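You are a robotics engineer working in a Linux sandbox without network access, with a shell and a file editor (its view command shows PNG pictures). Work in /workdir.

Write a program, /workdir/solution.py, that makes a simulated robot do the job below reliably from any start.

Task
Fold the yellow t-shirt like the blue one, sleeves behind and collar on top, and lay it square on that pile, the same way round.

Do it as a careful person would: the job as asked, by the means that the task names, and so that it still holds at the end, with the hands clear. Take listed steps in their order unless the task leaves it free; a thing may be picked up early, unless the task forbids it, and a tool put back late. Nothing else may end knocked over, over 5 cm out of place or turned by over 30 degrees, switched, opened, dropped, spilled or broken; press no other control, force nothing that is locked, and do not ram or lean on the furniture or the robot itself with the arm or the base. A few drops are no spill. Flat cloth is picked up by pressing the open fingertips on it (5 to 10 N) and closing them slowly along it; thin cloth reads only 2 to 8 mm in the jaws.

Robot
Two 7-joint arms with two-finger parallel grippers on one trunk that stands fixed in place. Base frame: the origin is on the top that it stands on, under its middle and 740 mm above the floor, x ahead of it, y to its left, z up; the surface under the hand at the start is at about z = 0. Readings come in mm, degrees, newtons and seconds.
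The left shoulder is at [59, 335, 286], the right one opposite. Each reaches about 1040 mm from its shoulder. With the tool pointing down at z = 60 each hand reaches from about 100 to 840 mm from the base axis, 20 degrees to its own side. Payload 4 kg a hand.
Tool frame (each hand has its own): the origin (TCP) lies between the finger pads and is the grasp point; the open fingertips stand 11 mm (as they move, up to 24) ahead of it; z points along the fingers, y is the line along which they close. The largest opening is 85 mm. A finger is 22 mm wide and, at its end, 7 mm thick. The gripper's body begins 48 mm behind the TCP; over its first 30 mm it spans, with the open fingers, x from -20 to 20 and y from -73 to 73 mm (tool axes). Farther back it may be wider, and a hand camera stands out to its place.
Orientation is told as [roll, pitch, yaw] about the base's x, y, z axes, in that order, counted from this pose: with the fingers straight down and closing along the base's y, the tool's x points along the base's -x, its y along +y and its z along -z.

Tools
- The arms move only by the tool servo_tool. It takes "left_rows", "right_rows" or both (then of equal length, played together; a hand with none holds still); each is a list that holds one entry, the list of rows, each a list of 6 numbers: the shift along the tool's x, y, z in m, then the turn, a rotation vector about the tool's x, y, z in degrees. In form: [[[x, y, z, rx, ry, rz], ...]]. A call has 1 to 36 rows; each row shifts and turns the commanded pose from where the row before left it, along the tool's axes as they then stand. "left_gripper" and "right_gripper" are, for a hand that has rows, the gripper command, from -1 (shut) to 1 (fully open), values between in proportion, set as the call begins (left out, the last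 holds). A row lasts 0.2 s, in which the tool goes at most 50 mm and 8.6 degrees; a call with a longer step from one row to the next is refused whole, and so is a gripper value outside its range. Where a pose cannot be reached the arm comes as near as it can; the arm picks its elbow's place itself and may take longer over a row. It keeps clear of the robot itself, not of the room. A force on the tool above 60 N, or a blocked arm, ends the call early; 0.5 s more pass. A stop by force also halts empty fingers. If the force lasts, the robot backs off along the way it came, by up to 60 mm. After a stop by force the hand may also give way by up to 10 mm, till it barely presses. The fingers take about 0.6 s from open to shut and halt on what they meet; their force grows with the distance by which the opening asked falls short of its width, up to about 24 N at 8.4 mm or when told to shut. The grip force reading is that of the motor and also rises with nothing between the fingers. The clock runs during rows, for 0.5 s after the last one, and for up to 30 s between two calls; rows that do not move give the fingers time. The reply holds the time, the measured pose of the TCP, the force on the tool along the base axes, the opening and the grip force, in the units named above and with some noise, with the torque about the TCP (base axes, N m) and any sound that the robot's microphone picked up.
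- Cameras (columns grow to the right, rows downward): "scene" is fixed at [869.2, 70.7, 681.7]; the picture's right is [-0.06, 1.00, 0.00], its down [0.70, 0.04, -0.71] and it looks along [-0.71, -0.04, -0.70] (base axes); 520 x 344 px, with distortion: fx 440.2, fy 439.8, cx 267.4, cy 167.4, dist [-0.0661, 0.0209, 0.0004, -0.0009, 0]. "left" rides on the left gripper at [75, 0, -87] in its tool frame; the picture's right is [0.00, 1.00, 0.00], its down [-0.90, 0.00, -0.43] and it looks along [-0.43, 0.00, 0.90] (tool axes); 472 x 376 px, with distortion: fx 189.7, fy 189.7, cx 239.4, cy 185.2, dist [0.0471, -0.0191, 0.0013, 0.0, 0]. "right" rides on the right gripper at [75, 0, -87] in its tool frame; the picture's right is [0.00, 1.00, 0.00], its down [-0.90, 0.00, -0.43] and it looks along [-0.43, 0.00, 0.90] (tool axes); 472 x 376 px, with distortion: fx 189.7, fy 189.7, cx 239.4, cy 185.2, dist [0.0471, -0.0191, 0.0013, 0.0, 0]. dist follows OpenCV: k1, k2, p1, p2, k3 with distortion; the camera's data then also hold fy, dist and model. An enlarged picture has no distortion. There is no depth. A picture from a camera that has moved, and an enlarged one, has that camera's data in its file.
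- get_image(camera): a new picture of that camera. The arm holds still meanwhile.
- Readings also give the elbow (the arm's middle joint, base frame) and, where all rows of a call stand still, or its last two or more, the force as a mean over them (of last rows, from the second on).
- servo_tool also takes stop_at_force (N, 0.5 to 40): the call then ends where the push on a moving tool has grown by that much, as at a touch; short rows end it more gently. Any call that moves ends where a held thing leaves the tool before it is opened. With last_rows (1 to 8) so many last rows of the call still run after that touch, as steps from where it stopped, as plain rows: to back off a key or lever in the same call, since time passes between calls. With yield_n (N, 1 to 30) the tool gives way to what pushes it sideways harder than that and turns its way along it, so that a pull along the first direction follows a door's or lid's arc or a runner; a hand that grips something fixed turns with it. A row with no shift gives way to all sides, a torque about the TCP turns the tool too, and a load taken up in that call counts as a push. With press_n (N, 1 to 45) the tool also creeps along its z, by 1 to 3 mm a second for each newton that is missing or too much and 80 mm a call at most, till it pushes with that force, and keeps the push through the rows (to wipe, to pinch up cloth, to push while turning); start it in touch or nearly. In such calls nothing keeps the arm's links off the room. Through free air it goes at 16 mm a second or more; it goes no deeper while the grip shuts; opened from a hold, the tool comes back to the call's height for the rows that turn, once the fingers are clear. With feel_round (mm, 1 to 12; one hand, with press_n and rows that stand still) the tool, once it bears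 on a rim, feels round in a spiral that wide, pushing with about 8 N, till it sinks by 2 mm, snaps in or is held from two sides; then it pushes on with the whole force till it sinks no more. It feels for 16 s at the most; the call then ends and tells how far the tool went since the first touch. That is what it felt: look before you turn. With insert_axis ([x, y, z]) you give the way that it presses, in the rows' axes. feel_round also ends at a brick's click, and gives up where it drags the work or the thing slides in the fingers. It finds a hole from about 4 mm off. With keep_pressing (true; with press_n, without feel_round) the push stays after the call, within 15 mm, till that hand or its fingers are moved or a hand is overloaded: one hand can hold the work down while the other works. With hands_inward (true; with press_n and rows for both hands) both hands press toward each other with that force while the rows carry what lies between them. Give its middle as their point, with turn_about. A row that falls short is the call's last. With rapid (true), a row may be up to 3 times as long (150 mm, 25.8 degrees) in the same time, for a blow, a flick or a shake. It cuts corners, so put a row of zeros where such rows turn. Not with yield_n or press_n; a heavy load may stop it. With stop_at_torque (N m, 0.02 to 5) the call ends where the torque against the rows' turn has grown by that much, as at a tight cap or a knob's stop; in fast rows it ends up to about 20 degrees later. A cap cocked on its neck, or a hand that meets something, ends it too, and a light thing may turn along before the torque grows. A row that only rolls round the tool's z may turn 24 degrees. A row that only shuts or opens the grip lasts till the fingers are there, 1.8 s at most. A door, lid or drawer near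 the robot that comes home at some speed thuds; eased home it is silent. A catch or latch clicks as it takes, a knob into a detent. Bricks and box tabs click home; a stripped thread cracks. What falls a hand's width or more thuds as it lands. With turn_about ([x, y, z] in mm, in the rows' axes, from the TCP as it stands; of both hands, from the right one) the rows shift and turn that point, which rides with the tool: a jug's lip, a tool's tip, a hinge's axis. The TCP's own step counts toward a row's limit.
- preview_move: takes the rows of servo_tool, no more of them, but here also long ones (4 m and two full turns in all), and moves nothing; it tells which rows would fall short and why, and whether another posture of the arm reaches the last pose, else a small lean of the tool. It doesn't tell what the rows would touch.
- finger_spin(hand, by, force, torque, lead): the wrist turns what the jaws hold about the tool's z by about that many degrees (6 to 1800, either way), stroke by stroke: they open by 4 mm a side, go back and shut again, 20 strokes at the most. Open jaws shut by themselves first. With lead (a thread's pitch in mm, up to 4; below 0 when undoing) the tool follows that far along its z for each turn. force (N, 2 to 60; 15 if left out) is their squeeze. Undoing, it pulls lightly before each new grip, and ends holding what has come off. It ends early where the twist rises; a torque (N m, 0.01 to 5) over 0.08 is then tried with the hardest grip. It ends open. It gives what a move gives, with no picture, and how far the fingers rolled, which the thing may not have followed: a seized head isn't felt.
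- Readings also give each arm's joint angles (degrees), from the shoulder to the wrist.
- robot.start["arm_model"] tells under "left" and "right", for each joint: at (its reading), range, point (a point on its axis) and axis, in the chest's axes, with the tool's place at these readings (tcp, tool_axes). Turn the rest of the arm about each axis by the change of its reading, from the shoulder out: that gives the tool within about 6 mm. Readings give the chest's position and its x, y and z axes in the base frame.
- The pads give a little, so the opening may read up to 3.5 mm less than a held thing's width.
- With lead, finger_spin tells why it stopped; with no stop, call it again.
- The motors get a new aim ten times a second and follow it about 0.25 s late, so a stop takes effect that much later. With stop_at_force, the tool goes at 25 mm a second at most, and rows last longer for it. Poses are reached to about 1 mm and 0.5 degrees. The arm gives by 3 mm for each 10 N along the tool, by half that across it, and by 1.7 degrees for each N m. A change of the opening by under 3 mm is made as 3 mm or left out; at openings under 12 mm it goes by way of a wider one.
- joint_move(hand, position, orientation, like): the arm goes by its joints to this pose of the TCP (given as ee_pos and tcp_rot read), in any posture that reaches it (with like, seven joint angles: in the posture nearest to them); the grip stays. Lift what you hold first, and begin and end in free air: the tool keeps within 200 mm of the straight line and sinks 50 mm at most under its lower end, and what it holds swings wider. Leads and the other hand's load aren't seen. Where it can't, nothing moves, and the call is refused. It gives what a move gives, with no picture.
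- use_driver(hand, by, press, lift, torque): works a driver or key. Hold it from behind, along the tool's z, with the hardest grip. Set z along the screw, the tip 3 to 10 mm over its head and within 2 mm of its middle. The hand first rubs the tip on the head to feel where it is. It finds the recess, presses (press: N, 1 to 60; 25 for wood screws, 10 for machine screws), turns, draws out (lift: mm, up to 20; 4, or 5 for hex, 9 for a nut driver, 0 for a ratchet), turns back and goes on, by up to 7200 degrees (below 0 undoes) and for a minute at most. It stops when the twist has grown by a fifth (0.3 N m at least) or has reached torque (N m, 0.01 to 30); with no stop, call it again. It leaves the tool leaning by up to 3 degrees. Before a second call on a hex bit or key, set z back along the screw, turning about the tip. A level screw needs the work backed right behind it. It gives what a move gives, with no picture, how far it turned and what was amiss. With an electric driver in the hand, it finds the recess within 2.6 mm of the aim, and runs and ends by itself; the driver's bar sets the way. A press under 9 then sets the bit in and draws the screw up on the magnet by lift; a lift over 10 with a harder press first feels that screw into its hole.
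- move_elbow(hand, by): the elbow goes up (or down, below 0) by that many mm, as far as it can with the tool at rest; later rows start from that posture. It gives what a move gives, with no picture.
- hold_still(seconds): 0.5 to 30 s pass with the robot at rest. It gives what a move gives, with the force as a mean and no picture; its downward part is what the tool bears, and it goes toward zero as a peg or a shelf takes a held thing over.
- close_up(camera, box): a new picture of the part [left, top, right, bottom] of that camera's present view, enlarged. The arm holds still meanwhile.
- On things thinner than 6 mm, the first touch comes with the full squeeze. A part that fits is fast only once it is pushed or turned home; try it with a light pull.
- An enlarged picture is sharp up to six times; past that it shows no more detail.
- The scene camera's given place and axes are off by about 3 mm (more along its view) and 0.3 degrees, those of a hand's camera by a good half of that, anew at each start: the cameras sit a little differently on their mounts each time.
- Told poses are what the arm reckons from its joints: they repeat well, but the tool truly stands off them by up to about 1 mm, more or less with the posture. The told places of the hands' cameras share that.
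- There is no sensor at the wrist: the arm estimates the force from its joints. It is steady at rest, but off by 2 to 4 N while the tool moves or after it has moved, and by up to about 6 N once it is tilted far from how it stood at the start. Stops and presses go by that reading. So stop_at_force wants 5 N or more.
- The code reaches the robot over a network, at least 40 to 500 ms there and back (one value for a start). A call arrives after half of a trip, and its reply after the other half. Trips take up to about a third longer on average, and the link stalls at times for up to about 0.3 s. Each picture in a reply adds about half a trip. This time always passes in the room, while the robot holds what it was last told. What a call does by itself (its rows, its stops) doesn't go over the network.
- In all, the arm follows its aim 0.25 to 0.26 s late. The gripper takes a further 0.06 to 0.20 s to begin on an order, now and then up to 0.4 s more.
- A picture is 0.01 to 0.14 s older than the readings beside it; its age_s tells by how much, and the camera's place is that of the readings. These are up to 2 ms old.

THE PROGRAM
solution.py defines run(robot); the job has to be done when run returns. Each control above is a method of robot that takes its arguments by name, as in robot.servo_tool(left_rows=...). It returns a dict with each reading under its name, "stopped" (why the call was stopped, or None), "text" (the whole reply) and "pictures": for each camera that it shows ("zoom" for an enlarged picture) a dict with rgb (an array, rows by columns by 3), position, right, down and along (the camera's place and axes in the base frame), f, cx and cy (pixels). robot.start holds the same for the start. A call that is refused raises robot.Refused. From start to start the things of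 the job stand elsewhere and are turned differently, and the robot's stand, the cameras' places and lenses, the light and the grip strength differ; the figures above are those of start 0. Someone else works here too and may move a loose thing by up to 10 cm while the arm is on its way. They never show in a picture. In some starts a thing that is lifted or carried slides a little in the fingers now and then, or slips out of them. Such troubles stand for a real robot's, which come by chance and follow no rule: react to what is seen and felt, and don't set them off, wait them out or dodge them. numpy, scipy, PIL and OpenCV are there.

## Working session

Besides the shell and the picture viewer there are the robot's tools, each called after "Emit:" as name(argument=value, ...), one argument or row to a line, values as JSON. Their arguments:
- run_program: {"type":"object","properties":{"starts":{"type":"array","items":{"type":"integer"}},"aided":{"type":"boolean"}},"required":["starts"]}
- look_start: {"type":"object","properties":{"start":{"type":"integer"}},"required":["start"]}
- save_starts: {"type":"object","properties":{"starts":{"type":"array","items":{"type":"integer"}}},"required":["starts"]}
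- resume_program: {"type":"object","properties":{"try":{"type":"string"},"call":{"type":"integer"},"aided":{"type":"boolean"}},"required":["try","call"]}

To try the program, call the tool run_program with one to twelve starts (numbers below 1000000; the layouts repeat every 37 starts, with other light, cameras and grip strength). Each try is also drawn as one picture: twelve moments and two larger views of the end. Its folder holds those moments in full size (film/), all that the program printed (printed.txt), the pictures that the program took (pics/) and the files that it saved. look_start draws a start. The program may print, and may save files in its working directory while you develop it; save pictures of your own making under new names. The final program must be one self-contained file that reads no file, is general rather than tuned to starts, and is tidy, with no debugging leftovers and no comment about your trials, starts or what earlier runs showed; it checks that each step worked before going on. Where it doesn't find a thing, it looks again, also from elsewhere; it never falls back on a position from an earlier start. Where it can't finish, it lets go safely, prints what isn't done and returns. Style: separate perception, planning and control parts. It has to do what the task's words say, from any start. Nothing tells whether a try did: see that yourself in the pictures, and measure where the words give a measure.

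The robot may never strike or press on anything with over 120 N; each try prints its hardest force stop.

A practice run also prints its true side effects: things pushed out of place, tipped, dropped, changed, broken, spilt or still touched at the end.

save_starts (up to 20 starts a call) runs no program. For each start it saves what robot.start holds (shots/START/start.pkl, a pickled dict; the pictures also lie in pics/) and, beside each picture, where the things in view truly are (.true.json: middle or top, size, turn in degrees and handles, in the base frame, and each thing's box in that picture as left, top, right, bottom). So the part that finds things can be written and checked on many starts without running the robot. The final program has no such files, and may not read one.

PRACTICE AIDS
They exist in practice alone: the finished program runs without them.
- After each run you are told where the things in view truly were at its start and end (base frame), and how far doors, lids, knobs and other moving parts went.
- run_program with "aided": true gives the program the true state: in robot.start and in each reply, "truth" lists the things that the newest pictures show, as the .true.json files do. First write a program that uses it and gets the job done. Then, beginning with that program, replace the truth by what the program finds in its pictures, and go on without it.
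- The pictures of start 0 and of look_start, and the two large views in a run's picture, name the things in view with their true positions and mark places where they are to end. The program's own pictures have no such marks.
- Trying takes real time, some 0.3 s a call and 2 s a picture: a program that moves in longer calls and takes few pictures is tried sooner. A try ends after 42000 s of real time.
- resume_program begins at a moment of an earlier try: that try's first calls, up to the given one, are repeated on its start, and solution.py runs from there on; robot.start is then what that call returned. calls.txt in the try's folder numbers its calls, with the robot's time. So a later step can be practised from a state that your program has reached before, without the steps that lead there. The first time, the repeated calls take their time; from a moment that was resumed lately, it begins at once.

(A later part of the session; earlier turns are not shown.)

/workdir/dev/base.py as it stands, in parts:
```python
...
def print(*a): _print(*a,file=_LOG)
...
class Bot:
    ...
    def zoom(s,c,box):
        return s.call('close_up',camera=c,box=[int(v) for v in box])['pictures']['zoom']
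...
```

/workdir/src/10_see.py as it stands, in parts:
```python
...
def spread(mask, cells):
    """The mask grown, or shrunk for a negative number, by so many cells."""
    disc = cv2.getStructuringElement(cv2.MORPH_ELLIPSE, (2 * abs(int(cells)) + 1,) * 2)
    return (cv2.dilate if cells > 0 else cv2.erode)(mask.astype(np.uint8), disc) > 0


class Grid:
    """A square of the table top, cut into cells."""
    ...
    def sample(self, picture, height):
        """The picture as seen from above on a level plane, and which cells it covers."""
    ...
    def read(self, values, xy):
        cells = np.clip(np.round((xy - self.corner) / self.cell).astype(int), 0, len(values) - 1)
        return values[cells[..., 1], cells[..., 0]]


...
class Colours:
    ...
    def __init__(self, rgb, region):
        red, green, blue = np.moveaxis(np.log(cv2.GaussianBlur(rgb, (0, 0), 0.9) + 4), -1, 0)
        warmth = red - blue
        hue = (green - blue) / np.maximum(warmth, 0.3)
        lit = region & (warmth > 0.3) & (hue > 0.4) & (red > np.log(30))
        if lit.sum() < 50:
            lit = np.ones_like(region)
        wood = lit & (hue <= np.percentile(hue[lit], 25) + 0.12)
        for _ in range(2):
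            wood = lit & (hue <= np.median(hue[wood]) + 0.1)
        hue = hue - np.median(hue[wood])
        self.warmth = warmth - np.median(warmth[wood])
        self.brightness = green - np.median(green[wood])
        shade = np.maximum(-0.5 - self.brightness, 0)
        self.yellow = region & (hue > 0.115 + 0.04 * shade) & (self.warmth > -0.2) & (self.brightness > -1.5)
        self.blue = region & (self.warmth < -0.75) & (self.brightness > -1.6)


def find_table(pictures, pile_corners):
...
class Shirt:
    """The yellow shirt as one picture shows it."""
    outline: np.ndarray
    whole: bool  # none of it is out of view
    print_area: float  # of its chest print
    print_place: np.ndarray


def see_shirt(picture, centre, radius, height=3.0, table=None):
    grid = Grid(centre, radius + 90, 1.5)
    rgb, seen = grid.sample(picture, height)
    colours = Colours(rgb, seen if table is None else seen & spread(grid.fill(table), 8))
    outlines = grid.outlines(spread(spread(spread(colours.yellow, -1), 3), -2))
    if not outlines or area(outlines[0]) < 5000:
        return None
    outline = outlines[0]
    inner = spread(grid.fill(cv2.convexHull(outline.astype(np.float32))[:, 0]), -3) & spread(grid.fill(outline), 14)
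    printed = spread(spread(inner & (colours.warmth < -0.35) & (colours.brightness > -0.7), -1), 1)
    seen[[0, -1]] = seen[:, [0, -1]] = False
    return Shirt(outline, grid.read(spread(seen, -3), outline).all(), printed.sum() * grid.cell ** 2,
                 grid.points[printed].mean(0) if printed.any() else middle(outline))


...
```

```bash
cd /workdir && ls runs/015_start37 runs/015_start37/pics runs/015_start37/film runs/017_start37; cat runs/015_start37/log.txt 2>/dev/null | cut -c1-220 | head -90; cat dev/mont.py; cat dev/kin.py | grep -n "def act" -A32
```

```text
runs/015_start37:
calls.txt
film
film.png
log.txt
pics
printed.txt
solution.py
v_b.pkl
v_c.pkl
v_c1.pkl
v_d.pkl
v_e.pkl

runs/015_start37/film:
00_0s.png
01_15s.png
02_31s.png
03_51s.png
04_65s.png
05_87s.png
06_107s.png
07_137s.png
08_155s.png
09_180s.png
10_207s.png
11_213s.png

runs/015_start37/pics:
000_left.json
000_left.png
000_right.json
000_right.png
000_scene.json
000_scene.png
008_scene.json
008_scene.png
022_left.json
022_left.png
023_zoom.json
023_zoom.png
036_left.json
036_left.png
037_zoom.json
037_zoom.png
050_left.json
050_left.png
051_zoom.json
051_zoom.png
064_left.json
064_left.png
065_zoom.json
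065_zoom.png
073_scene.json
073_scene.png
079_left.json
079_left.png
080_zoom.json
080_zoom.png
081_scene.json
081_scene.png
084_zoom.json
084_zoom.png

runs/017_start37:
calls.txt
film
film.png
k01_e.pkl
log.txt
pics
printed.txt
solution.py
# 1 servo_tool 3.6s clock 4.6 rows 14 stop None l [422, 180, 200, 90, 0, -8] z200.3 F[-1.1, -0.6, -0.3] w34.5 g0.1 r [488, -100, 200, -90, 0, 8] z200.1 F[-1.3, 0.6, -0.6] w34.5 g0.0
# 2 servo_tool 14.8s clock 7.4 rows 5 stop None l [422, 135, 27, 90, 0, -8] z27.2 F[1.4, 0.4, 0.0] w34.5 g0.1 r [488, -61, 27, -90, 0, 8] z26.7 F[-2.1, 1.2, -0.5] w34.5 g0.0
# 3 servo_tool 41.7s clock 9.5 rows 1 stop None l [422, 134, 26, 90, 0, -8] z26.3 F[-2.0, -0.8, 6.4] w6.1 g22.0 r [490, -60, 26, -90, 0, 8] z26.1 F[0.7, -1.3, 6.6] w3.2 g30.7
# 4 servo_tool 95.6s clock 14.7 rows 20 stop None l [338, 161, 32, 90, 0, -10] z31.8 F[1.4, -1.6, 1.5] w6.1 g21.8 r [336, -310, 32, -90, -5, 5] z31.6 F[-0.3, 2.2, -1.1] w3.2 g30.3
# 5 servo_tool 17.4s clock 17.0 rows 5 stop None l [340, 159, 182, 90, 0, -10] z181.7 F[1.2, 0.8, -0.5] w29.9 g0.1 r [338, -309, 182, -90, -5, 5] z181.6 F[0.0, 1.2, -2.8] w30.4 g0.0
# 6 get_image 0.7s scene
   Y {'centre': [409.0, -67.0, 7.0], 'top_z': 27.0, 'own_corners': [[620.0, -180.0, 2.0], [558.0, 113.0, 2.0], [340.0, 139.0, 6.0], [332.0, -320.0, 1.0]], 'lies_open': 0.67, 'neck': [435.0, -92.0, 2.0]}
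== hem cost 0.9
   order left 0.0
# 7 joint_move 5.4s clock 24.9 rows 0 stop None l [555, 106, 174, -78, 0, 0] z174.4 F[0.8, 0.9, -0.7] w29.9 g0.1 r [338, -310, 181, -90, -5, 5] z181.3 F[0.5, 1.0, -2.5] w30.4 g0.0
# 8 joint_move 3.7s clock 29.7 rows 0 stop None l [555, 106, 174, -78, 0, 0] z174.2 F[0.9, 0.8, -0.5] w29.6 g0.0 r [615, -175, 174, -78, 0, 0] z174.1 F[-1.2, -1.6, -2.9] w30.4 g0.0
# 9 servo_tool 5.4s clock 31.4 rows 5 stop None l [556, 106, 26, -78, 0, 0] z25.5 F[0.8, -0.5, 1.8] w33.9 g0.4 r [616, -175, 24, -78, 0, 0] z24.5 F[0.3, -1.2, -1.2] w34.5 g0.5
# 10 servo_tool 23.9s clock 33.5 rows 5 stop None l [556, 105, 26, -78, 0, 0] z26.4 F[0.2, 0.9, 3.1] w2.9 g30.6 r [616, -175, 25, -78, 0, 0] z25.3 F[-0.4, -0.3, 0.3] w2.3 g31.4
# 11 servo_tool 71.4s clock 39.4 rows 24 stop None l [259, 110, 32, -90, 0, 0] z32.0 F[-0.1, -0.5, 0.0] w2.9 g30.2 r [262, -187, 32, -90, -4, -3] z31.7 F[-0.2, 0.2, 0.7] w2.3 g30.8
# 12 servo_tool 19.1s clock 41.8 rows 7 stop None l [226, 109, 192, -90, 0, 0] z192.0 F[0.0, 2.1, -1.1] w29.6 g0.1 r [226, -188, 191, -90, 0, 0] z191.1 F[-0.9, 0.2, -1.8] w30.4 g0.1
   joints off [4, 0]
   order left 0.0
# 13 joint_move 6.7s clock 51.4 rows 0 stop None l [452, -45, 434, 90, 9, 0] z433.6 F[-1.2, 1.2, 1.2] w29.6 g0.1 r [226, -188, 191, -90, 0, 0] z190.9 F[-1.0, 0.2, -1.8] w30.4 g0.0
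# 14 joint_move 6.7s clock 60.3 rows 0 stop None l [452, -45, 434, 90, 9, 0] z433.6 F[-1.3, 1.3, 1.1] w29.6 g0.1 r [330, -480, 324, 0, 0, 0] z324.1 F[-0.8, 0.5, 0.5] w30.4 g0.0
   posture off 24.700000000000994 [-2.81492468e+01  2.66156542e-01 -9.95524331e-13  1.03176355e+02
  4.49256345e-15  7.65574882e+01  2.81492468e+01] [-4.6, -0.5, 24.7, 103.9, 0.2, 76.3, 29.2]
# 15 get_image 1.1s left
   Y {'centre': [449.0, -32.0, 3.0], 'top_z': 14.0, 'own_corners': [[229.0, -183.0, 11.0], [230.0, 120.0, 14.0], [564.0, 202.0, 1.0], [547.0, -275.0, 1.0]], 'lies_open': 0.98, 'neck': [648.0, -40.0, 2.0]}
# 16 close_up 0.7s left
sleeve 235.4901763522822 122.63764749504335 hem 148.99849911463915 425.08210559281133
== side cost 1.3
   order left 0.0
# 17 joint_move 3.1s clock 65.3 rows 0 stop None l [232, -176, 174, -1, 0, 0] z174.1 F[0.5, 0.5, -0.6] w29.6 g0.1 r [330, -480, 324, 0, 0, 0] z324.0 F[-0.8, 0.5, 0.5] w30.4 g0.1
# 18 joint_move 2.2s clock 68.1 rows 0 stop None l [232, -176, 174, -1, 0, 0] z174.2 F[0.4, 0.5, -0.7] w29.6 g0.1 r [533, -267, 174, -1, 0, 0] z174.4 F[0.1, 0.7, -0.2] w30.4 g0.1
# 19 servo_tool 4.4s clock 69.8 rows 5 stop None l [232, -177, 26, -1, 0, 0] z25.5 F[-0.7, -0.4, 2.8] w33.6 g0.3 r [533, -269, 25, -1, 0, 0] z24.6 F[-1.1, 1.3, 2.7] w34.5 g0.1
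# 20 servo_tool 28.0s clock 71.9 rows 5 stop None l [232, -176, 26, -1, 0, 0] z26.2 F[0.1, 1.5, 4.8] w2.3 g31.0 r [532, -268, 26, -1, 0, 0] z25.6 F[-1.2, 2.0, 3.0] w2.3 g30.8
# 21 servo_tool 65.9s clock 75.6 rows 14 stop None l [235, -48, 35, -1, -3, -35] z35.1 F[-1.9, -0.6, 0.5] w2.3 g30.7 r [536, 23, 35, -1, 4, -36] z34.6 F[0.3, -0.8, 0.8] w2.0 g30.9
# 22 servo_tool 19.2s clock 78.0 rows 7 stop None l [235, -17, 199, -1, -1, -20] z198.8 F[-1.2, 0.2, -0.6] w24.4 g0.1 r [538, 52, 199, -1, 1, -19] z199.1 F[-1.1, 1.0, -1.6] w24.1 g0.1
   joints off [1, 3]
   order right 0.0
# 23 joint_move 3.6s clock 82.5 rows 0 stop None l [236, -18, 198, -1, -1, -20] z198.3 F[-0.9, 0.4, -0.3] w24.4 g0.0 r [330, -480, 324, 0, 0, 0] z324.2 F[-0.3, -0.6, -0.9] w24.1 g0.0
# 24 joint_move 3.6s clock 87.4 rows 0 stop None l [451, -45, 434, 90, 9, 0] z434.0 F[0.2, 0.7, -1.2] w24.4 g0.1 r [330, -480, 324, 0, 0, 0] z324.1 F[-0.1, 0.6, -2.0] w24.1 g0.1
# 25 get_image 0.8s left
   Y {'centre': [445.0, -8.0, 5.0], 'top_z': 33.0, 'own_corners': [[229.0, -53.0, 18.0], [223.0, 109.0, 14.0], [556.0, 195.0, 1.0], [546.0, 17.0, 14.0]], 'lies_open': 0.72, 'neck': [642.0, -47.0, 2.0]}
# 26 close_up 0.5s left
sleeve 222.2455960818369 115.91860312083209 hem 137.5008703814888 428.14419808228524
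== side cost 0.1
   order left 0.0
# 27 joint_move 8.5s clock 100.8 rows 0 stop None l [234, 111, 174, -181, 0, 0] z174.3 F[-0.5, -1.8, -1.0] w24.4 g0.0 r [330, -480, 324, 0, 0, 0] z324.1 F[-0.1, 0.6, -2.0] w24.1 g0.0
# 28 joint_move 3.6s clock 105.8 rows 0 stop None l [234, 111, 174, -181, 0, 0] z174.3 F[-0.5, -1.8, -0.9] w24.4 g0.1 r [544, 190, 174, -1, 9, 0] z173.9 F[-1.6, 0.3, -0.3] w24.1 g0.0
# 29 servo_tool 4.2s clock 107.5 rows 5 stop None l [234, 110, 25, -181, 0, 0] z25.1 F[1.4, -1.0, 5.8] w34.8 g0.1 r [549, 189, 24, -1, 2, 0] z24.5 F[-1.6, 2.1, 1.9] w34.5 g0.7
# 30 servo_tool 30.5s clock 109.6 rows 5 stop None l [235, 109, 26, -181, 0, 0] z26.3 F[0.5, -2.6, 6.4] w2.3 g30.2 r [549, 189, 26, -1, 2, 0] z25.7 F[-2.5, 1.2, 2.1] w2.9 g30.8
# 31 servo_tool 45.5s clock 112.9 rows 13 stop None l [232, 3, 34, -181, 1, 40] z33.8 F[1.1, 2.2, 1.2] w2.3 g30.7 r [544, -77, 34, -1, 1, 40] z34.5 F[-3.0, 0.7, -2.1] w2.9 g30.7
# 32 servo_tool 18.7s clock 115.8 rows 7 stop None l [232, -25, 198, -181, 0, 20] z197.7 F[0.5, 0.6, -1.1] w24.4 g0.0 r [543, -107, 198, -1, 1, 20] z197.7 F[-1.6, -0.4, -1.8] w23.5 g0.1
   joints off [1, 3]
   order left 0.0
# 33 joint_move 8.8s clock 127.8 rows 0 stop None l [452, -45, 434, 90, 9, 0] z433.7 F[0.2, 1.2, -1.7] w24.4 g0.0 r [543, -107, 198, -1, 1, 20] z197.8 F[-1.6, -0.4, -1.8] w23.5 g0.0
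# 34 joint_move 2.9s clock 131.8 rows 0 stop None l [452, -45, 434, 90, 9, 0] z433.8 F[0.2, 1.0, -1.3] w24.4 g0.0 r [330, -480, 324, 0, 0, 0] z324.1 F[-1.4, -0.9, -0.5] w23.5 g0.0
# 35 get_image 0.6s left
   Y {'centre': [443.0, -28.0, 8.0], 'top_z': 34.0, 'own_corners': [[230.0, -36.0, 8.0], [225.0, 5.0, 16.0], [542.0, -66.0, 26.0], [544.0, 23.0, 9.0]], 'lies_open': 0.5, 'neck': [641.0, -40.0, 2.0]}
# 36 close_up 0.7s left
strip -3.6148458733256845 79.59711292123282 446.9615822435342 5.998762817295778
== half cost 1.2
   order left 0.0
# 37 joint_move 3.2s clock 136.8 rows 0 stop None l [221, 56, 174, 89, 0, 0] z174.1 F[-0.3, 1.2, -1.7] w24.4 g0.0 r [330, -480, 324, 0, 0, 0] z324.0 F[-1.5, -0.9, -0.6] w23.5 g0.1
# 38 joint_move 6.9s clock 146.5 rows 0 stop None l [221, 57, 174, 89, 0, 0] z174.0 F[-0.1, 0.9, -1.5] w24.4 g0.1 r [218, -102, 174, -91, 0, 0] z173.9 F[0.1, -1.1, 1.9] w23.5 g0.0
# 39 servo_tool 9.2s clock 148.2 rows 5 stop None l [221, 58, 26, 89, 0, 0] z26.4 F[0.4, 1.9, 6.8] w34.8 g0.8 r [218, -102, 26, -91, 0, 0] z25.9 F[-1.4, 0.4, 2.8] w33.9 g0.4
# 40 servo_tool 31.9s clock 150.4 rows 5 stop None l [222, 57, 27, 89, 0, 0] z27.4 F[2.2, -0.8, 8.7] w3.2 g30.9 r [220, -101, 27, -91, 0, 1] z26.8 F[1.5, 0.8, 6.5] w2.3 g30.9
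# 41 servo_tool 60.3s clock 154.8 rows 17 stop None l [624, 51, 45, 89, -20, -10] z45.0 F[-1.2, -0.8, -2.1] w3.2 g31.1 r [623, -117, 46, -91, -23, 8] z46.1 F[-1.0, 3.0, -1.1] w2.3 g30.3
# 42 servo_tool 26.1s clock 157.7 rows 7 stop None l [654, 49, 204, 89, -5, -7] z204.3 F[-0.5, 1.2, -0.6] w24.1 g0.1 r [653, -117, 207, -91, -10, 4] z207.4 F[-1.5, 2.3, 0.9] w24.4 g0.1
   joints off [5, 4]
   order left 0.0
# 43 joint_move 2.1s clock 160.4 rows 0 stop None l [516, -45, 434, 90, 12, -1] z433.8 F[0.8, 0.9, -1.0] w24.1 g0.0 r [653, -117, 207, -91, -10, 4] z207.3 F[-1.5, 2.2, 0.9] w24.4 g0.1
# 44 joint_move 5.8s clock 169.0 rows 0 stop None l [515, -44, 433, 90, 12, -1] z433.4 F[-0.2, 0.9, -2.0] w24.1 g0.2 r [330, -480, 324, 0, 0, 0] z323.8 F[0.9, 0.6, 0.2] w24.4 g0.0
# 45 get_image 1.2s left
   Y {'centre': [526.0, -29.0, 13.0], 'top_z': 36.0, 'own_corners': [[634.0, -53.0, 4.0], [639.0, 7.0, 5.0], [534.0, -65.0, 21.0], [533.0, 28.0, 7.0]], 'lies_open': 0.26, 'neck': [630.0, -37.0, 2.0]}
# 46 close_up 0.8s left
pack -1.45041771224642 73.23973084463857 231.81688550870524 12.87368902098878
== carry cost 3.6
   order left 0.0
# 47 joint_move 2.7s clock 173.3 rows 0 stop None l [443, 44, 175, 89, 0, 0] z175.0 F[0.2, 0.4, -2.2] w24.1 g0.0 r [330, -480, 324, 0, 0, 0] z323.8 F[1.0, 0.6, 0.1] w24.4 g0.0
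# 48 joint_move 4.6s clock 179.7 rows 0 stop None l [443, 44, 175, 89, 0, 0] z174.9 F[0.3, 0.3, -2.2] w24.1 g0.1 r [439, -103, 175, -91, 0, 0] z174.6 F[0.2, -0.2, -1.0] w24.4 g0.1
# 49 servo_tool 11.6s clock 181.4 rows 5 stop None l [443, 43, 29, 89, 1, 0] z28.9 F[1.7, -0.2, 7.4] w40.9 g0.4 r [441, -104, 28, -91, 0, 0] z28.2 F[-1.0, 1.8, 5.2] w40.9 g0.9
# 50 servo_tool 51.4s clock 183.6 rows 5 stop None l [444, 42, 31, 89, 1, 0] z31.2 F[1.5, 0.2, 10.0] w6.1 g30.8 r [442, -104, 30, -91, 0, 0] z30.4 F[0.6, 2.1, 7.4] w6.1 g30.6
# 51 servo_tool 99.9s clock 189.5 rows 26 stop None l [447, 476, 272, 64, 0, 0] z272.2 F[-1.0, -1.6, 0.0] w6.1 g30.9 r [381, 339, 268, -116, 7, 16] z268.2 F[0.3, -0.4, -1.5] w5.5 g31.0
   Y {'centre': [421.0, 409.0, 168.0], 'top_z': 271.0, 'own_corners': [[410.0, 358.0, 60.0], [453.0, 443.0, 59.0], [408.0, 372.0, 143.0], [441.0, 465.0, 144.0]], 'lies_open': 0.09, 'neck': [412.0, 403.0, 52.0]}
# 52 get_image 4.3s scene
# 53 servo_tool 54.7s clock 192.6 rows 10 stop None l [668, 363, 81, 64, -17, 22] z80.7 F[-0.8, -0.8, 2.3] w6.1 g29.9 r [603, 224, 74, -116, -16, 46] z74.0 F[-1.4, 3.5, -1.5] w5.2 g30.3
# 54 servo_tool 25.3s clock 194.8 rows 7 stop None l [698, 351, 244, 64, -4, 10] z243.5 F[0.5, -0.1, 1.0] w29.6 g0.0 r [632, 211, 237, -116, 3, 32] z237.3 F[-1.4, -1.5, -1.0] w30.4 g0.0
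   joints off [4, 2]
   order left 0.0
# 55 joint_move 1.9s clock 197.4 rows 0 stop None l [520, 342, 434, 90, 1, 8] z433.7 F[0.8, 0.4, -0.9] w29.9 g0.1 r [632, 211, 237, -116, 3, 32] z236.8 F[-0.9, -0.4, -2.2] w30.4 g0.1
# 56 joint_move 6.5s clock 206.5 rows 0 stop None l [520, 342, 434, 90, 1, 8] z433.5 F[0.9, 0.2, -0.7] w29.6 g0.1 r [330, -480, 324, 0, 0, 0] z324.1 F[-0.5, 0.4, -0.7] w30.4 g0.0
# 57 get_image 1.2s left
   Y {'centre': [567.0, 339.0, 59.0], 'top_z': 89.0, 'own_corners': [[475.0, 322.0, 46.0], [516.0, 424.0, 45.0], [535.0, 316.0, 70.0], [559.0, 408.0, 73.0]], 'lies_open': 0.25, 'neck': [463.0, 386.0, 43.0]}
import sys,glob
from PIL import Image, ImageDraw
def mont(files,out,cols=3,scale=1.0):
    ims=[Image.open(f).convert('RGB') for f in files]
    w=int(max(i.width for i in ims)*scale); h=int(max(i.height for i in ims)*scale)
    rows=(len(ims)+cols-1)//cols
    W=Image.new('RGB',(w*cols,h*rows))
    for k,(i,f) in enumerate(zip(ims,files)):
        i=i.resize((int(i.width*scale),int(i.height*scale)),Image.LANCZOS)
        d=ImageDraw.Draw(i); p=f.split('/'); lab=(p[1] if len(p)>2 else '')+' '+p[-1][:-4]
        d.rectangle([0,0,6*len(lab)+4,12],fill=(0,0,0)); d.text((2,0),lab,fill=(255,255,255))
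        W.paste(i,(w*(k%cols),h*(k//cols)))
    W.save(out,quality=88)
if __name__=='__main__':
    mont(sys.argv[4:],sys.argv[1],int(sys.argv[2]),float(sys.argv[3]))
122:def act(b,name,paths,w=34,step=35,rel=30,sweep=None,mid=None):
123-    """paths begin with the pinch pose"""
124-    def full(p):
125-        e=p[-1]; z=np.r_[axes(e)[2],0,0,0]
126-        out=[e-z*1,e-z*3,e-z*6,e-z*25,e-z*55] if sweep is None else [e+[0,0,d,0,0,0]+np.r_[sweep*f,0,0,0,0] for f,d in((0,-1),(.05,-2),(.4,-3),(1,-3),(1.1,25))]
127-        top=out[-1]*[1,1,1,1,.5,.5]; top[2]=e[2]+160
128-        return np.array([p[0]+[0,0,150,0,0,0],p[0]+[0,0,30,0,0,0],*p,*out,top])
129-    c,P,J=solve([full(p) for p in paths],3); print('==',name,'cost %.1f'%c)
130-    travel(b,{h:P[h][0] for h in P},{h:J[h][0] for h in J})
131-    b.go(*ways(P,1,2,step=60),*ways(P,2,3,step=15),grip=G(w),rapid=True)
132-    up=lambda dz:{h:tcp(P[h][2]+[0,0,dz,0,0,0]) for h in P}
133-    r=max(0,(w-34)/6)
134-    b.go(*[up(dz) for dz in(-.5+r/2,-1+r,-.5+r,r,.5+r)],grip=G(0))
135-    if mid: b.go(*ways(P,3,3+mid,step=step,turn=12),rapid=True); Y(b); b.pic('scene')
136-    b.go(*ways(P,3+(mid or 0),-6,step=step,turn=12),rapid=True)
137-    b.go(*ways(P,-6,None,step=75),grip=G(rel),rapid=True)
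138-    print('   joints off',[int(abs(J[h][-1]*SIGN[h]-b.last[h+'_joint angles']).max()) for h in J])
139-def look(b,c,name):
140-    h='left'; q=reach(h,pose(np.array(c)+[0,-5],410,90,(0,8)))[0]
141-    travel(b,dict(left=q))
142-    p=b.pic(h); t=Y(b,p); z=b.zoom(h,[85,0,395,247]); pickle.dump(z,open(f'v_{name}.pkl','wb'))
143-    return t,outline(z)
```

View /workdir/runs/015_start37/film.png

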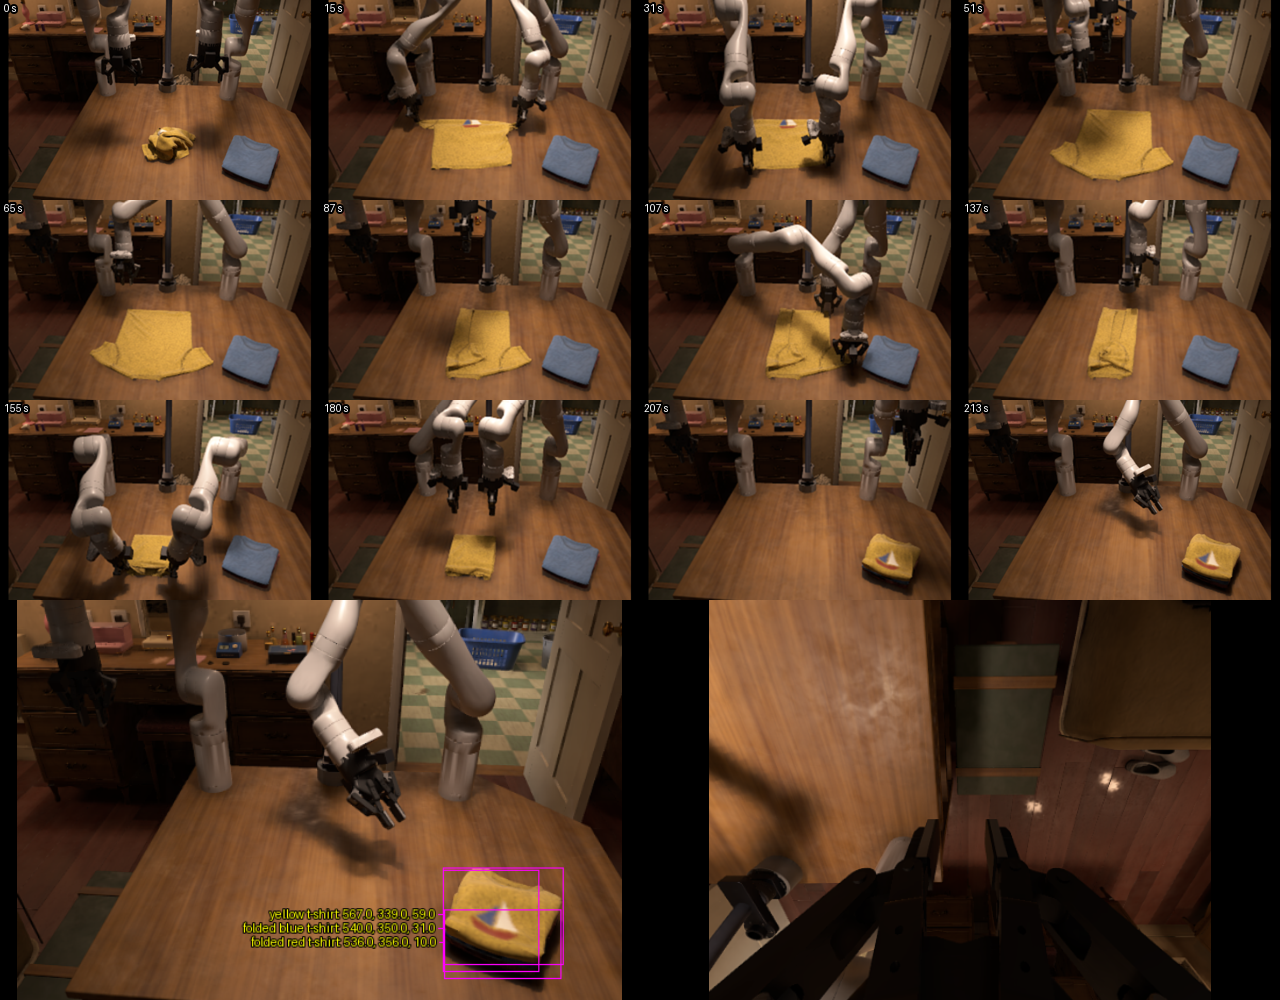

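```bash
cd /workdir && python3 dev/mont.py tmp/m.jpg 3 1 runs/015_start37/pics/{008_scene,023_zoom,037_zoom,051_zoom,065_zoom,080_zoom}.png; cat shots/0/pics/000_scene.true.json | head -c 2500
```

```text
{"time_s": 0.0, "things": [{"name": "yellow t-shirt", "centre": [473.0, 36.0, 31.0], "corners": [[537.0, -59.0, 7.0], [563.0, 46.0, 74.0], [408.0, 147.0, 2.0], [382.0, -21.0, 11.0]], "top_z": 104.0, "own_corners": [[505.0, 40.0, 2.0], [478.0, 53.0, 1.0], [419.0, 128.0, 1.0], [476.0, -69.0, 2.0]], "lies_open": 0.21, "neck": [427.0, 11.0, 2.0], "box": [194, 234, 324, 331]}, {"name": "folded blue t-shirt", "centre": [540.0, 350.0, 31.0], "size": [189.0, 229.0, 21.0], "yaw": 64.0, "tilt": 0, "foot_top_z": [21.0, 42.0], "box": [388, 256, 523, 349]}, {"name": "folded red t-shirt", "centre": [536.0, 356.0, 10.0], "size": [189.0, 229.0, 21.0], "yaw": 61.0, "tilt": 0, "foot_top_z": [-2.0, 22.0], "box": [516, 308, 523, 345]}]}
```

View /workdir/tmp/m.jpg

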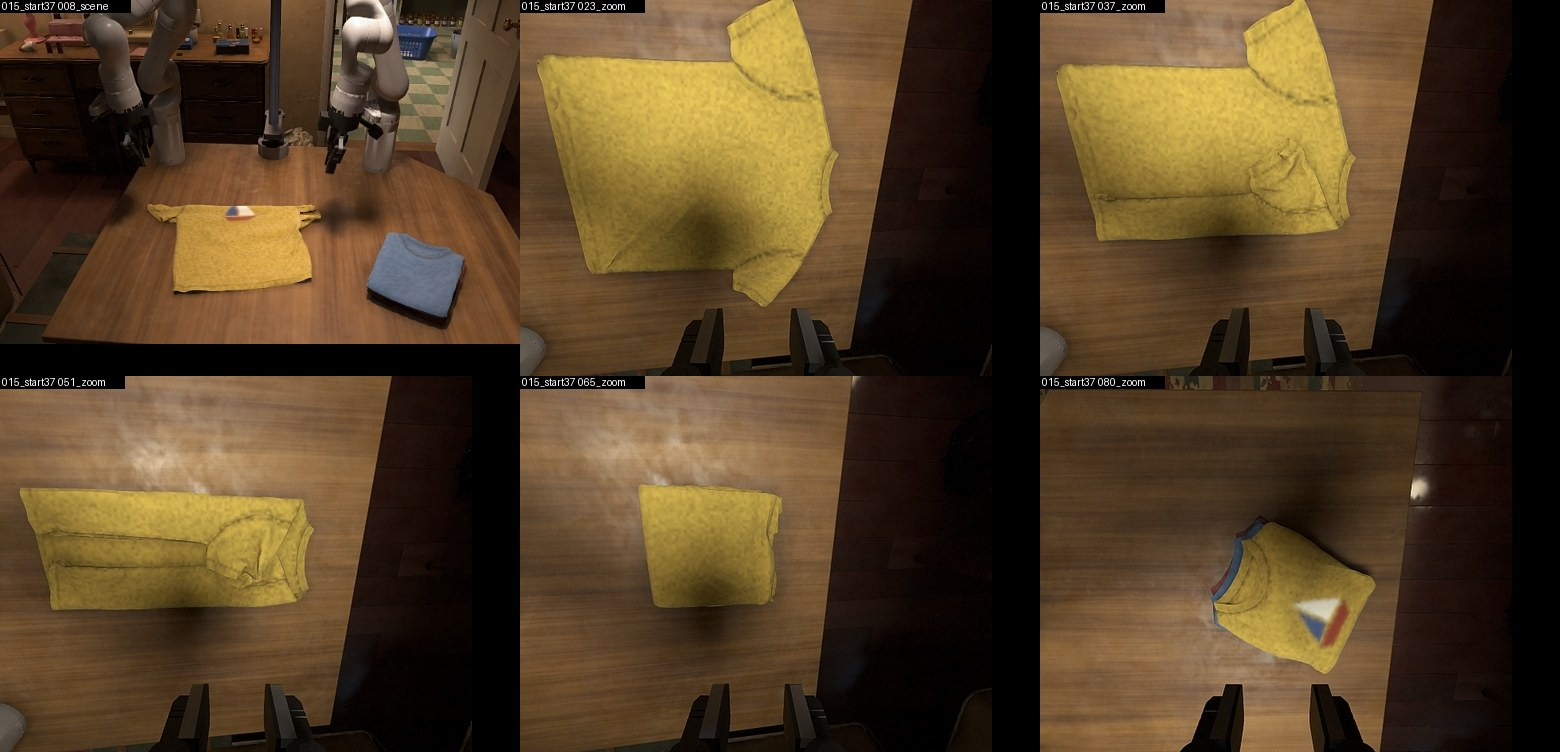

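```bash
cd /workdir && cat > dev/t_print.py <<'E'
import sys,pickle,glob,json
exec(open('src/00_head.py').read()+open('src/10_see.py').read())
from PIL import Image
def load(f):
    d=json.load(open(f[:-4]+'.json')); d['rgb']=np.array(Image.open(f).convert('RGB')); return d
tiles=[]
for f in sorted(glob.glob('runs/016_*/k*_heap.pkl')):
    H=pickle.load(open(f,'rb')); y=next(t for t in H['truth'] if 'yellow' in t['name'])
    g=Grid(y['centre'][:2],130,1.0); rgb,seen=g.sample(H['p'],30); tiles.append(rgb.astype('u1'))
cv2.imwrite('tmp/m.jpg',np.vstack([np.hstack(tiles[i:i+6]) for i in (0,6)])[...,::-1])
E
python3 dev/t_print.py; cat runs/015_start37/pics/080_zoom.json | head -c 600; ls runs/008_start111/pics | head -40
```

```text
{"position": [518.6, 404.0, 530.1], "right": [0.9999, -0.0054, 0.0166], "down": [-0.0101, -0.9535, 0.3011], "along": [0.0142, -0.3012, -0.9534], "f": 294.3, "cx": 235.0, "cy": 280.9, "age_s": 0.042}000_left.json
000_left.png
000_right.json
000_right.png
000_scene.json
000_scene.png
008_left.json
008_left.png
009_zoom.json
009_zoom.png
016_left.json
016_left.png
017_zoom.json
017_zoom.png
024_scene.json
024_scene.png
028_left.json
028_left.png
029_zoom.json
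029_zoom.png
035_scene.json
035_scene.png
039_left.json
039_left.png
040_zoom.json
040_zoom.png
041_scene.json
041_scene.png
046_scene.json
046_scene.png
051_left.json
051_left.png
052_zoom.json
052_zoom.png
053_scene.json
053_scene.png
```

View /workdir/tmp/m.jpg

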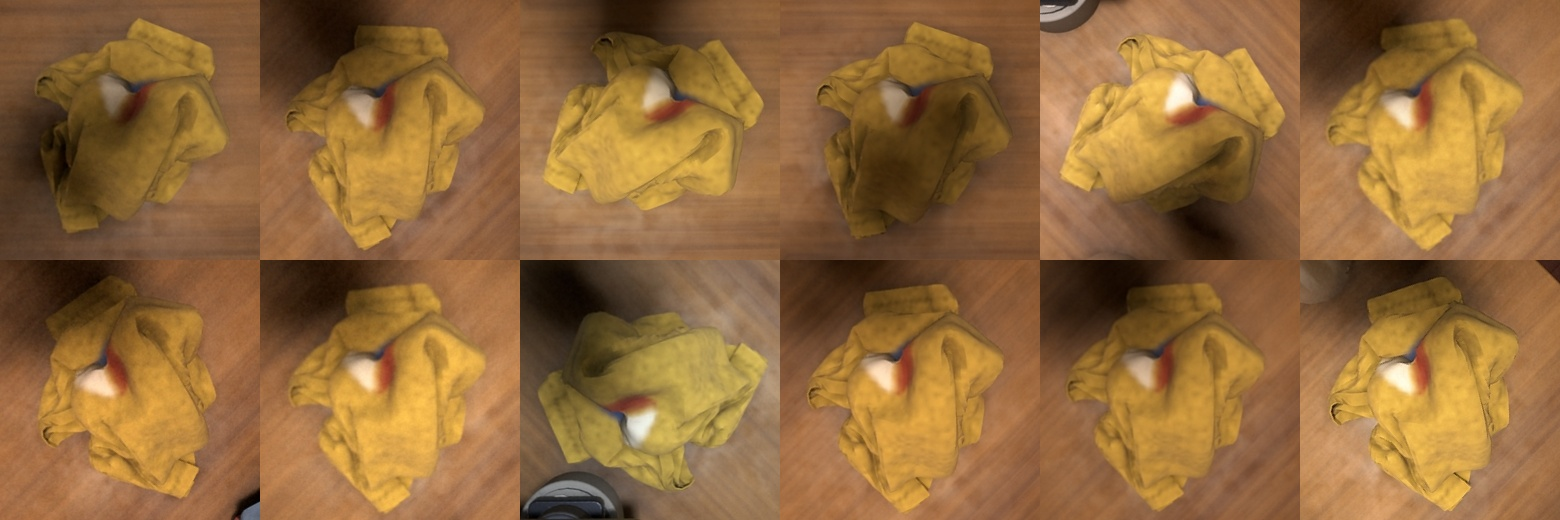

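```bash
cd /workdir && python3 - <<'E'
import re
s=open('src/10_see.py').read()
s=s.replace("""        self.blue = region & (self.warmth < -0.75) & (self.brightness > -1.6)
""","""        self.blue = region & (self.warmth < -0.75) & (self.brightness > -1.6)
        self.red = region & (red - green > np.median((red - green)[wood]) + 0.33) & (self.brightness > -1.5)
""")
s=s.replace("""    printed = spread(spread(inner & (colours.warmth < -0.35) & (colours.brightness > -0.7), -1), 1)
""","""    printed = spread(spread(inner & colours.red, -1), 1)
""")
s=s.replace("    print_area: float  # of its chest print","    print_area: float  # of the red part of its chest print")
open('src/10_see.py','w').write(s)
E
cat > dev/t_print.py <<'E'
import sys,pickle,glob,json
exec(open('src/00_head.py').read()+open('src/10_see.py').read())
from PIL import Image
def load(f):
    d=json.load(open(f[:-4]+'.json')); d['rgb']=np.array(Image.open(f).convert('RGB')); return d
o=[]
for f in sorted(glob.glob('runs/016_*/k*_heap.pkl')):
    H=pickle.load(open(f,'rb')); y=next(t for t in H['truth'] if 'yellow' in t['name'])
    o.append(see_shirt(H['p'],y['centre'][:2],190,20).print_area)
print(o)
for d in sorted(glob.glob('runs/01[35]_*')+glob.glob('runs/008_*')):
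    r=[]
    for f in sorted(glob.glob(d+'/pics/*zoom.png')):
        s=see_shirt(load(f),(450,0),400); r.append(s and int(s.print_area))
    print(d,r)
E
python3 dev/t_print.py
```

```text
[np.float64(279.0), np.float64(236.25), np.float64(238.5), np.float64(276.75), np.float64(236.25), np.float64(236.25), np.float64(238.5), np.float64(202.5), np.float64(213.75), np.float64(216.0), np.float64(195.75), np.float64(220.5)]
runs/008_start111 [749, 978, 891, 780, 36]
runs/008_start148 [722, 841, 686, 690, 49, 582]
runs/008_start185 [609, 801, 654, 654, 339, 0]
runs/008_start222 [702, 837, 0, None]
runs/008_start259 [747, 861, 0, 0, 0]
runs/008_start296 [690, 848, 0, 0, None]
runs/008_start333 [717, 837, 234]
runs/008_start37 [659, 807, 731, 911, 65]
runs/008_start370 [787, 911, 0, None]
runs/008_start74 [857, 922, 789, 371, 524, 645]
runs/013_start111 [0, 0, 0, 400, 0]
runs/013_start148 [0, 0, 0, 0, 0]
runs/013_start37 [0, 0, 0, 945, 0]
runs/013_start74 [0, 0, 0, 0, 0]
runs/015_start111 [0, 0, 0, 0, 0, 0]
runs/015_start148 [0, 0, 0, 0, 0, 0]
runs/015_start37 [0, 0, 0, 0, 825, 0]
runs/015_start74 [0, 0, 0, 0, 0, 0]
```

```bash
cd /workdir && sed -n 1,40p dev/e4.py | cut -c1-260; grep -l stop_at_force runs/*/solution.py; for d in runs/008_start111 runs/008_start74 runs/007_start37; do echo $d; (cat $d/log.txt 2>/dev/null || cat $d/printed.txt) | cut -c1-230 | head -9; done
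```

```text
def pinch(b,T,w=34,f=7):
    """T: hand -> (p,H,psi,lean)"""
    b.go({h:Q(h,t[0],t[1]+110,*t[2:]) for h,t in T.items()},{h:Q(h,t[0],t[1]+35,*t[2:]) for h,t in T.items()},dict({h:Q(h,t[0],t[1]+1.5,*t[2:]) for h,t in T.items()},step=15),rapid=True,grip=G(w))
    b.go({h:b.cmd[h] for h in T},grip=G(0),press_n=f)
def look(b,c=(450,-30),name='',w=30):
    up={h:b.cmd[h].copy() for h in HANDS}
    for h in HANDS: up[h][:3]-=toR(up[h])[:,2]*60
    b.go(b.both(n=2),up,{h:up[h]+[0,0,60,0,0,0] for h in HANDS},dict(left=[c[0],c[1]+40,400,90,0,0],right=[400,-400,300,-45,0,0]),rapid=True,grip=G(w))
    p=b.pic('left'); t=Y(b,p); z=b.zoom('left',[95,20,385,251]); pickle.dump(z,open(f'v_{name}.pkl','wb'))
    return t,outline(z)
def run(robot):
    b=Bot(robot)
    V={1251:('C1',34,20,'two'),683:('C1',50,20,'one'),912:('C1',34,40,'two'),810:('C1',50,40,'one'),40:('C1',34,0,'one'),
       921:('C2',34,20,'two'),807:('C2',50,20,'one'),778:('C2',34,40,'one'),944:('C2',50,40,'two'),882:('C2',34,0,'two')}[key(robot)]
    mode,w,rl,fin=V; _print(V)
    blue=thing(robot.start['truth'],'blue') or dict(centre=[540,350,31],yaw=64)
    b.go(dict(left=[422,180,200,90,0,-8],right=[488,-100,200,-90,0,8]),rapid=True,grip=G(34))
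    pinch(b,dict(left=([422,131],2,90,(0,-8)),right=([488,-57],1,-90,(0,8))))
    b.go(b.both(dz=100),dict(left=[420,215,420,90,0,-20],right=[420,-215,420,-90,0,20],step=80),
         dict(left=[620,160,380,90,0,-15],right=[620,-310,380,-90,0,15],step=60),dict(left=[600,160,310,90,0,-15],right=[600,-310,310,-90,0,15],step=60),
         dict(left=[340,160,35,90,0,-10],right=[340,-310,35,-90,-5,5],step=48),rapid=True)
    t,_=look(b,name='a')
    c=np.array(sorted(t['own_corners'][:2],key=lambda p:-p[1]))[:,:2]
    d=unit(c[0]-c[1]); psi=ang(d); n=np.array([-d[1],d[0]]); n*=np.sign(n@(t['centre'][:2]-c[0]))
    pinch(b,dict(left=(c[0]-d*14+n*8,0,psi,(0,0)),right=(c[1]+d*14+n*8,0,psi-180,(0,0))))
    P=lambda x,H,**k:dict(left=Q('left',[x,112],H,90),right=Q('right',[x,-172],H,-90),**k)
    b.go(b.both(dz=100,dx=-30),P(400,465,step=70),P(245,455,step=60),P(265,410,step=40),P(500,215,step=48),P(680,8,step=48),rapid=True)
    t,o=look(b,name='b')
    c=np.array(sorted(t['own_corners'][:2],key=lambda p:-p[1]))[:,:2]
    v=unit(c.mean(0)-t['neck'][:2]); u=np.array([-v[1],v[0]])
    O=c.mean(0); ov=(o-O)@v; ou=(o-O)@u; mid=(ov<-40)&(ov>-220); O=O+u*(ou[mid].max()+ou[mid].min())/2
    ou=(o-O)@u; O=O+v*ov.min(); ov=(o-O)@v
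    print('frame',O,v,ov.max(),ou[mid].max())
    a=92
    def crease(sg):
        k=abs(ou-sg*a)<3; v0,v1=ov[k].min()+10,ov[k].max()-10
        hn,hf=('left','right') if sg>0 else('right','left'); psi=ang(v)
        def W(s,H,l=0,Hh=None,**k):
            return dict({hn:Q(hn,O+u*sg*(a+s)+v*(v0-(3 if H>5 else 0)),H,psi,-u*sg*l),hf:Q(hf,O+u*sg*(a+s)+v*(v1+(3 if H>5 else 0)),H if Hh is None else Hh,psi,-u*sg*l)},**k)
        b.go(W(0,200),rapid=True,grip=G(w))
runs/005_start0/solution.py
runs/008_start111
# 1 servo_tool 4.3s clock 4.7 rows 14 stop None l [421, 180, 200, 90, 0, -8] z200.4 F[1.1, 0.9, 1.9] w34.6 g0.1 r [488, -100, 200, -90, 0, 8] z200.1 F[0.9, -0.2, 0.3] w34.6 g0.0
# 2 servo_tool 31.7s clock 7.5 rows 5 stop None l [422, 134, 27, 90, 0, -8] z27.2 F[1.1, -0.6, 0.9] w34.6 g0.1 r [488, -60, 27, -90, 0, 8] z26.7 F[1.4, 0.7, 4.9] w34.6 g0.1
# 3 servo_tool 90.6s clock 9.6 rows 1 stop None l [423, 134, 27, 90, 0, -8] z26.7 F[1.8, -1.0, 7.3] w6.5 g24.2 r [489, -60, 27, -90, 0, 8] z27.3 F[2.3, -0.9, 7.8] w3.0 g32.8
# 4 servo_tool 175.2s clock 14.8 rows 20 stop None l [338, 160, 33, 90, 0, -10] z33.4 F[-0.3, -1.4, 1.0] w6.5 g23.2 r [340, -310, 34, -90, -5, 5] z33.7 F[0.8, 1.3, 0.4] w3.0 g32.7
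# 5 servo_tool 39.8s clock 18.3 rows 8 stop None l [450, 8, 396, 90, 0, 0] z396.0 F[0.9, -0.1, 0.6] w30.4 g0.0 r [402, -402, 298, -45, 0, 0] z297.9 F[1.6, -0.8, -1.0] w30.0 g0.1
# 6 get_image 1.1s left
   Y {'centre': [412.0, -69.0, 6.0], 'top_z': 23.0, 'own_corners': [[621.0, -178.0, 2.0], [558.0, 117.0, 2.0], [342.0, 128.0, 1.0], [331.0, -318.0, 7.0]], 'lies_open': 0.66, 'neck': [417.0, -89.0, 2.0]}
# 7 close_up 0.7s left
# 8 servo_tool 14.4s clock 21.5 rows 8 stop None l [552, 102, 25, 102, 0, 0] z25.3 F[-0.4, 0.2, 7.8] w35.0 g0.8 r [610, -166, 25, -78, 0, 0] z24.6 F[0.1, -0.6, 6.4] w34.6 g0.5
runs/008_start74
# 1 servo_tool 4.4s clock 4.8 rows 14 stop None l [422, 180, 200, 90, 0, -8] z200.2 F[0.0, -0.4, -1.4] w34.3 g0.0 r [488, -100, 200, -90, 0, 8] z200.2 F[0.1, -0.4, 0.7] w34.3 g0.1
# 2 servo_tool 27.1s clock 7.6 rows 5 stop None l [421, 134, 27, 90, 0, -8] z26.9 F[-0.9, -2.9, 0.6] w34.3 g0.0 r [488, -60, 27, -90, 0, 8] z26.9 F[-0.2, 0.5, 2.2] w34.3 g0.1
# 3 servo_tool 211.8s clock 13.4 rows 1 stop None l [422, 133, 26, 90, 0, -8] z26.3 F[-1.1, -0.8, 7.2] w7.7 g6.9 r [490, -60, 28, -90, 1, 8] z27.6 F[1.2, 0.0, 6.9] w5.2 g2.9
# 4 servo_tool 156.2s clock 18.7 rows 20 stop None l [339, 160, 32, 90, 0, -10] z31.8 F[1.3, -7.4, 1.3] w7.3 g5.1 r [340, -310, 32, -90, -6, 5] z32.4 F[1.2, 0.8, 1.8] w3.1 g27.5
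# 5 servo_tool 42.5s clock 22.5 rows 8 stop None l [450, 9, 396, 90, 0, 0] z395.6 F[-0.7, -0.9, 0.8] w30.1 g0.0 r [402, -401, 297, -45, 0, 0] z297.0 F[0.8, 1.1, 0.0] w30.1 g0.1
# 6 get_image 1.0s left
   Y {'centre': [415.0, -50.0, 7.0], 'top_z': 29.0, 'own_corners': [[618.0, -179.0, 2.0], [572.0, 120.0, 2.0], [348.0, 155.0, 1.0], [329.0, -305.0, 1.0]], 'lies_open': 0.66, 'neck': [441.0, -76.0, 2.0]}
# 7 close_up 0.8s left
# 8 servo_tool 13.4s clock 26.0 rows 8 stop None l [566, 106, 25, 99, 0, 0] z25.1 F[-1.9, -3.1, 7.6] w34.3 g1.0 r [609, -165, 25, -81, -1, 0] z24.9 F[-0.8, 0.1, 8.6] w34.3 g0.3
runs/007_start37
fast 23 False {'left': array([ 429.3,  164.2,  298.7, -180. ,    0. ,    0. ]), 'right': array([ 437.3, -140.6,  279.8,  180.1,    0. ,    0. ])}
# 1 servo_tool 3.8s clock 4.7 rows 14 stop None l [422, 180, 200, 90, 0, -8] z200.1 F[-0.4, -0.7, -1.5] w34.5 g0.1 r [488, -100, 201, -90, 0, 8] z200.6 F[-0.8, 0.1, -1.1] w34.5 g0.0
# 2 servo_tool 10.9s clock 7.4 rows 6 stop None l [422, 134, 26, 90, 0, -8] z25.7 F[0.6, 0.1, 2.4] w34.8 g0.8 r [488, -60, 25, -90, 0, 8] z25.2 F[-1.2, 1.5, 3.2] w34.5 g0.0
# 3 servo_tool 93.8s clock 13.3 rows 2 stop None l [422, 134, 27, 90, 0, -8] z26.7 F[-0.6, 0.2, 4.1] w7.2 g7.2 r [489, -61, 26, -90, 0, 8] z25.8 F[0.2, 0.4, 4.4] w4.1 g9.5
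# 4 servo_tool 22.4s clock 15.4 rows 6 stop None l [420, 214, 419, 90, 0, -20] z419.4 F[0.7, -1.8, -0.8] w6.7 g6.4 r [419, -215, 420, -90, 0, 20] z419.9 F[-2.1, 1.5, -1.4] w4.1 g9.1
   Y {'centre': [415.0, 28.0, 304.0], 'top_z': 415.0, 'own_corners': [[375.0, -74.0, 99.0], [418.0, 206.0, 159.0], [422.0, 202.0, 394.0], [419.0, -218.0, 394.0]], 'lies_open': 0.16, 'neck': [400.0, 1.0, 267.0]}
# 5 get_image 2.6s scene
# 6 servo_tool 11.8s clock 16.8 rows 2 stop None l [420, 244, 420, 90, 0, -20] z419.5 F[0.0, -3.8, -2.4] w6.7 g5.9 r [420, -244, 420, -90, 0, 20] z419.7 F[-0.8, 4.8, -3.1] w4.1 g10.0
   Y {'centre': [425.0, 25.0, 324.0], 'top_z': 416.0, 'own_corners': [[434.0, -90.0, 122.0], [445.0, 186.0, 160.0], [422.0, 231.0, 394.0], [419.0, -246.0, 394.0]], 'lies_open': 0.14, 'neck': [409.0, 1.0, 296.0]}
```

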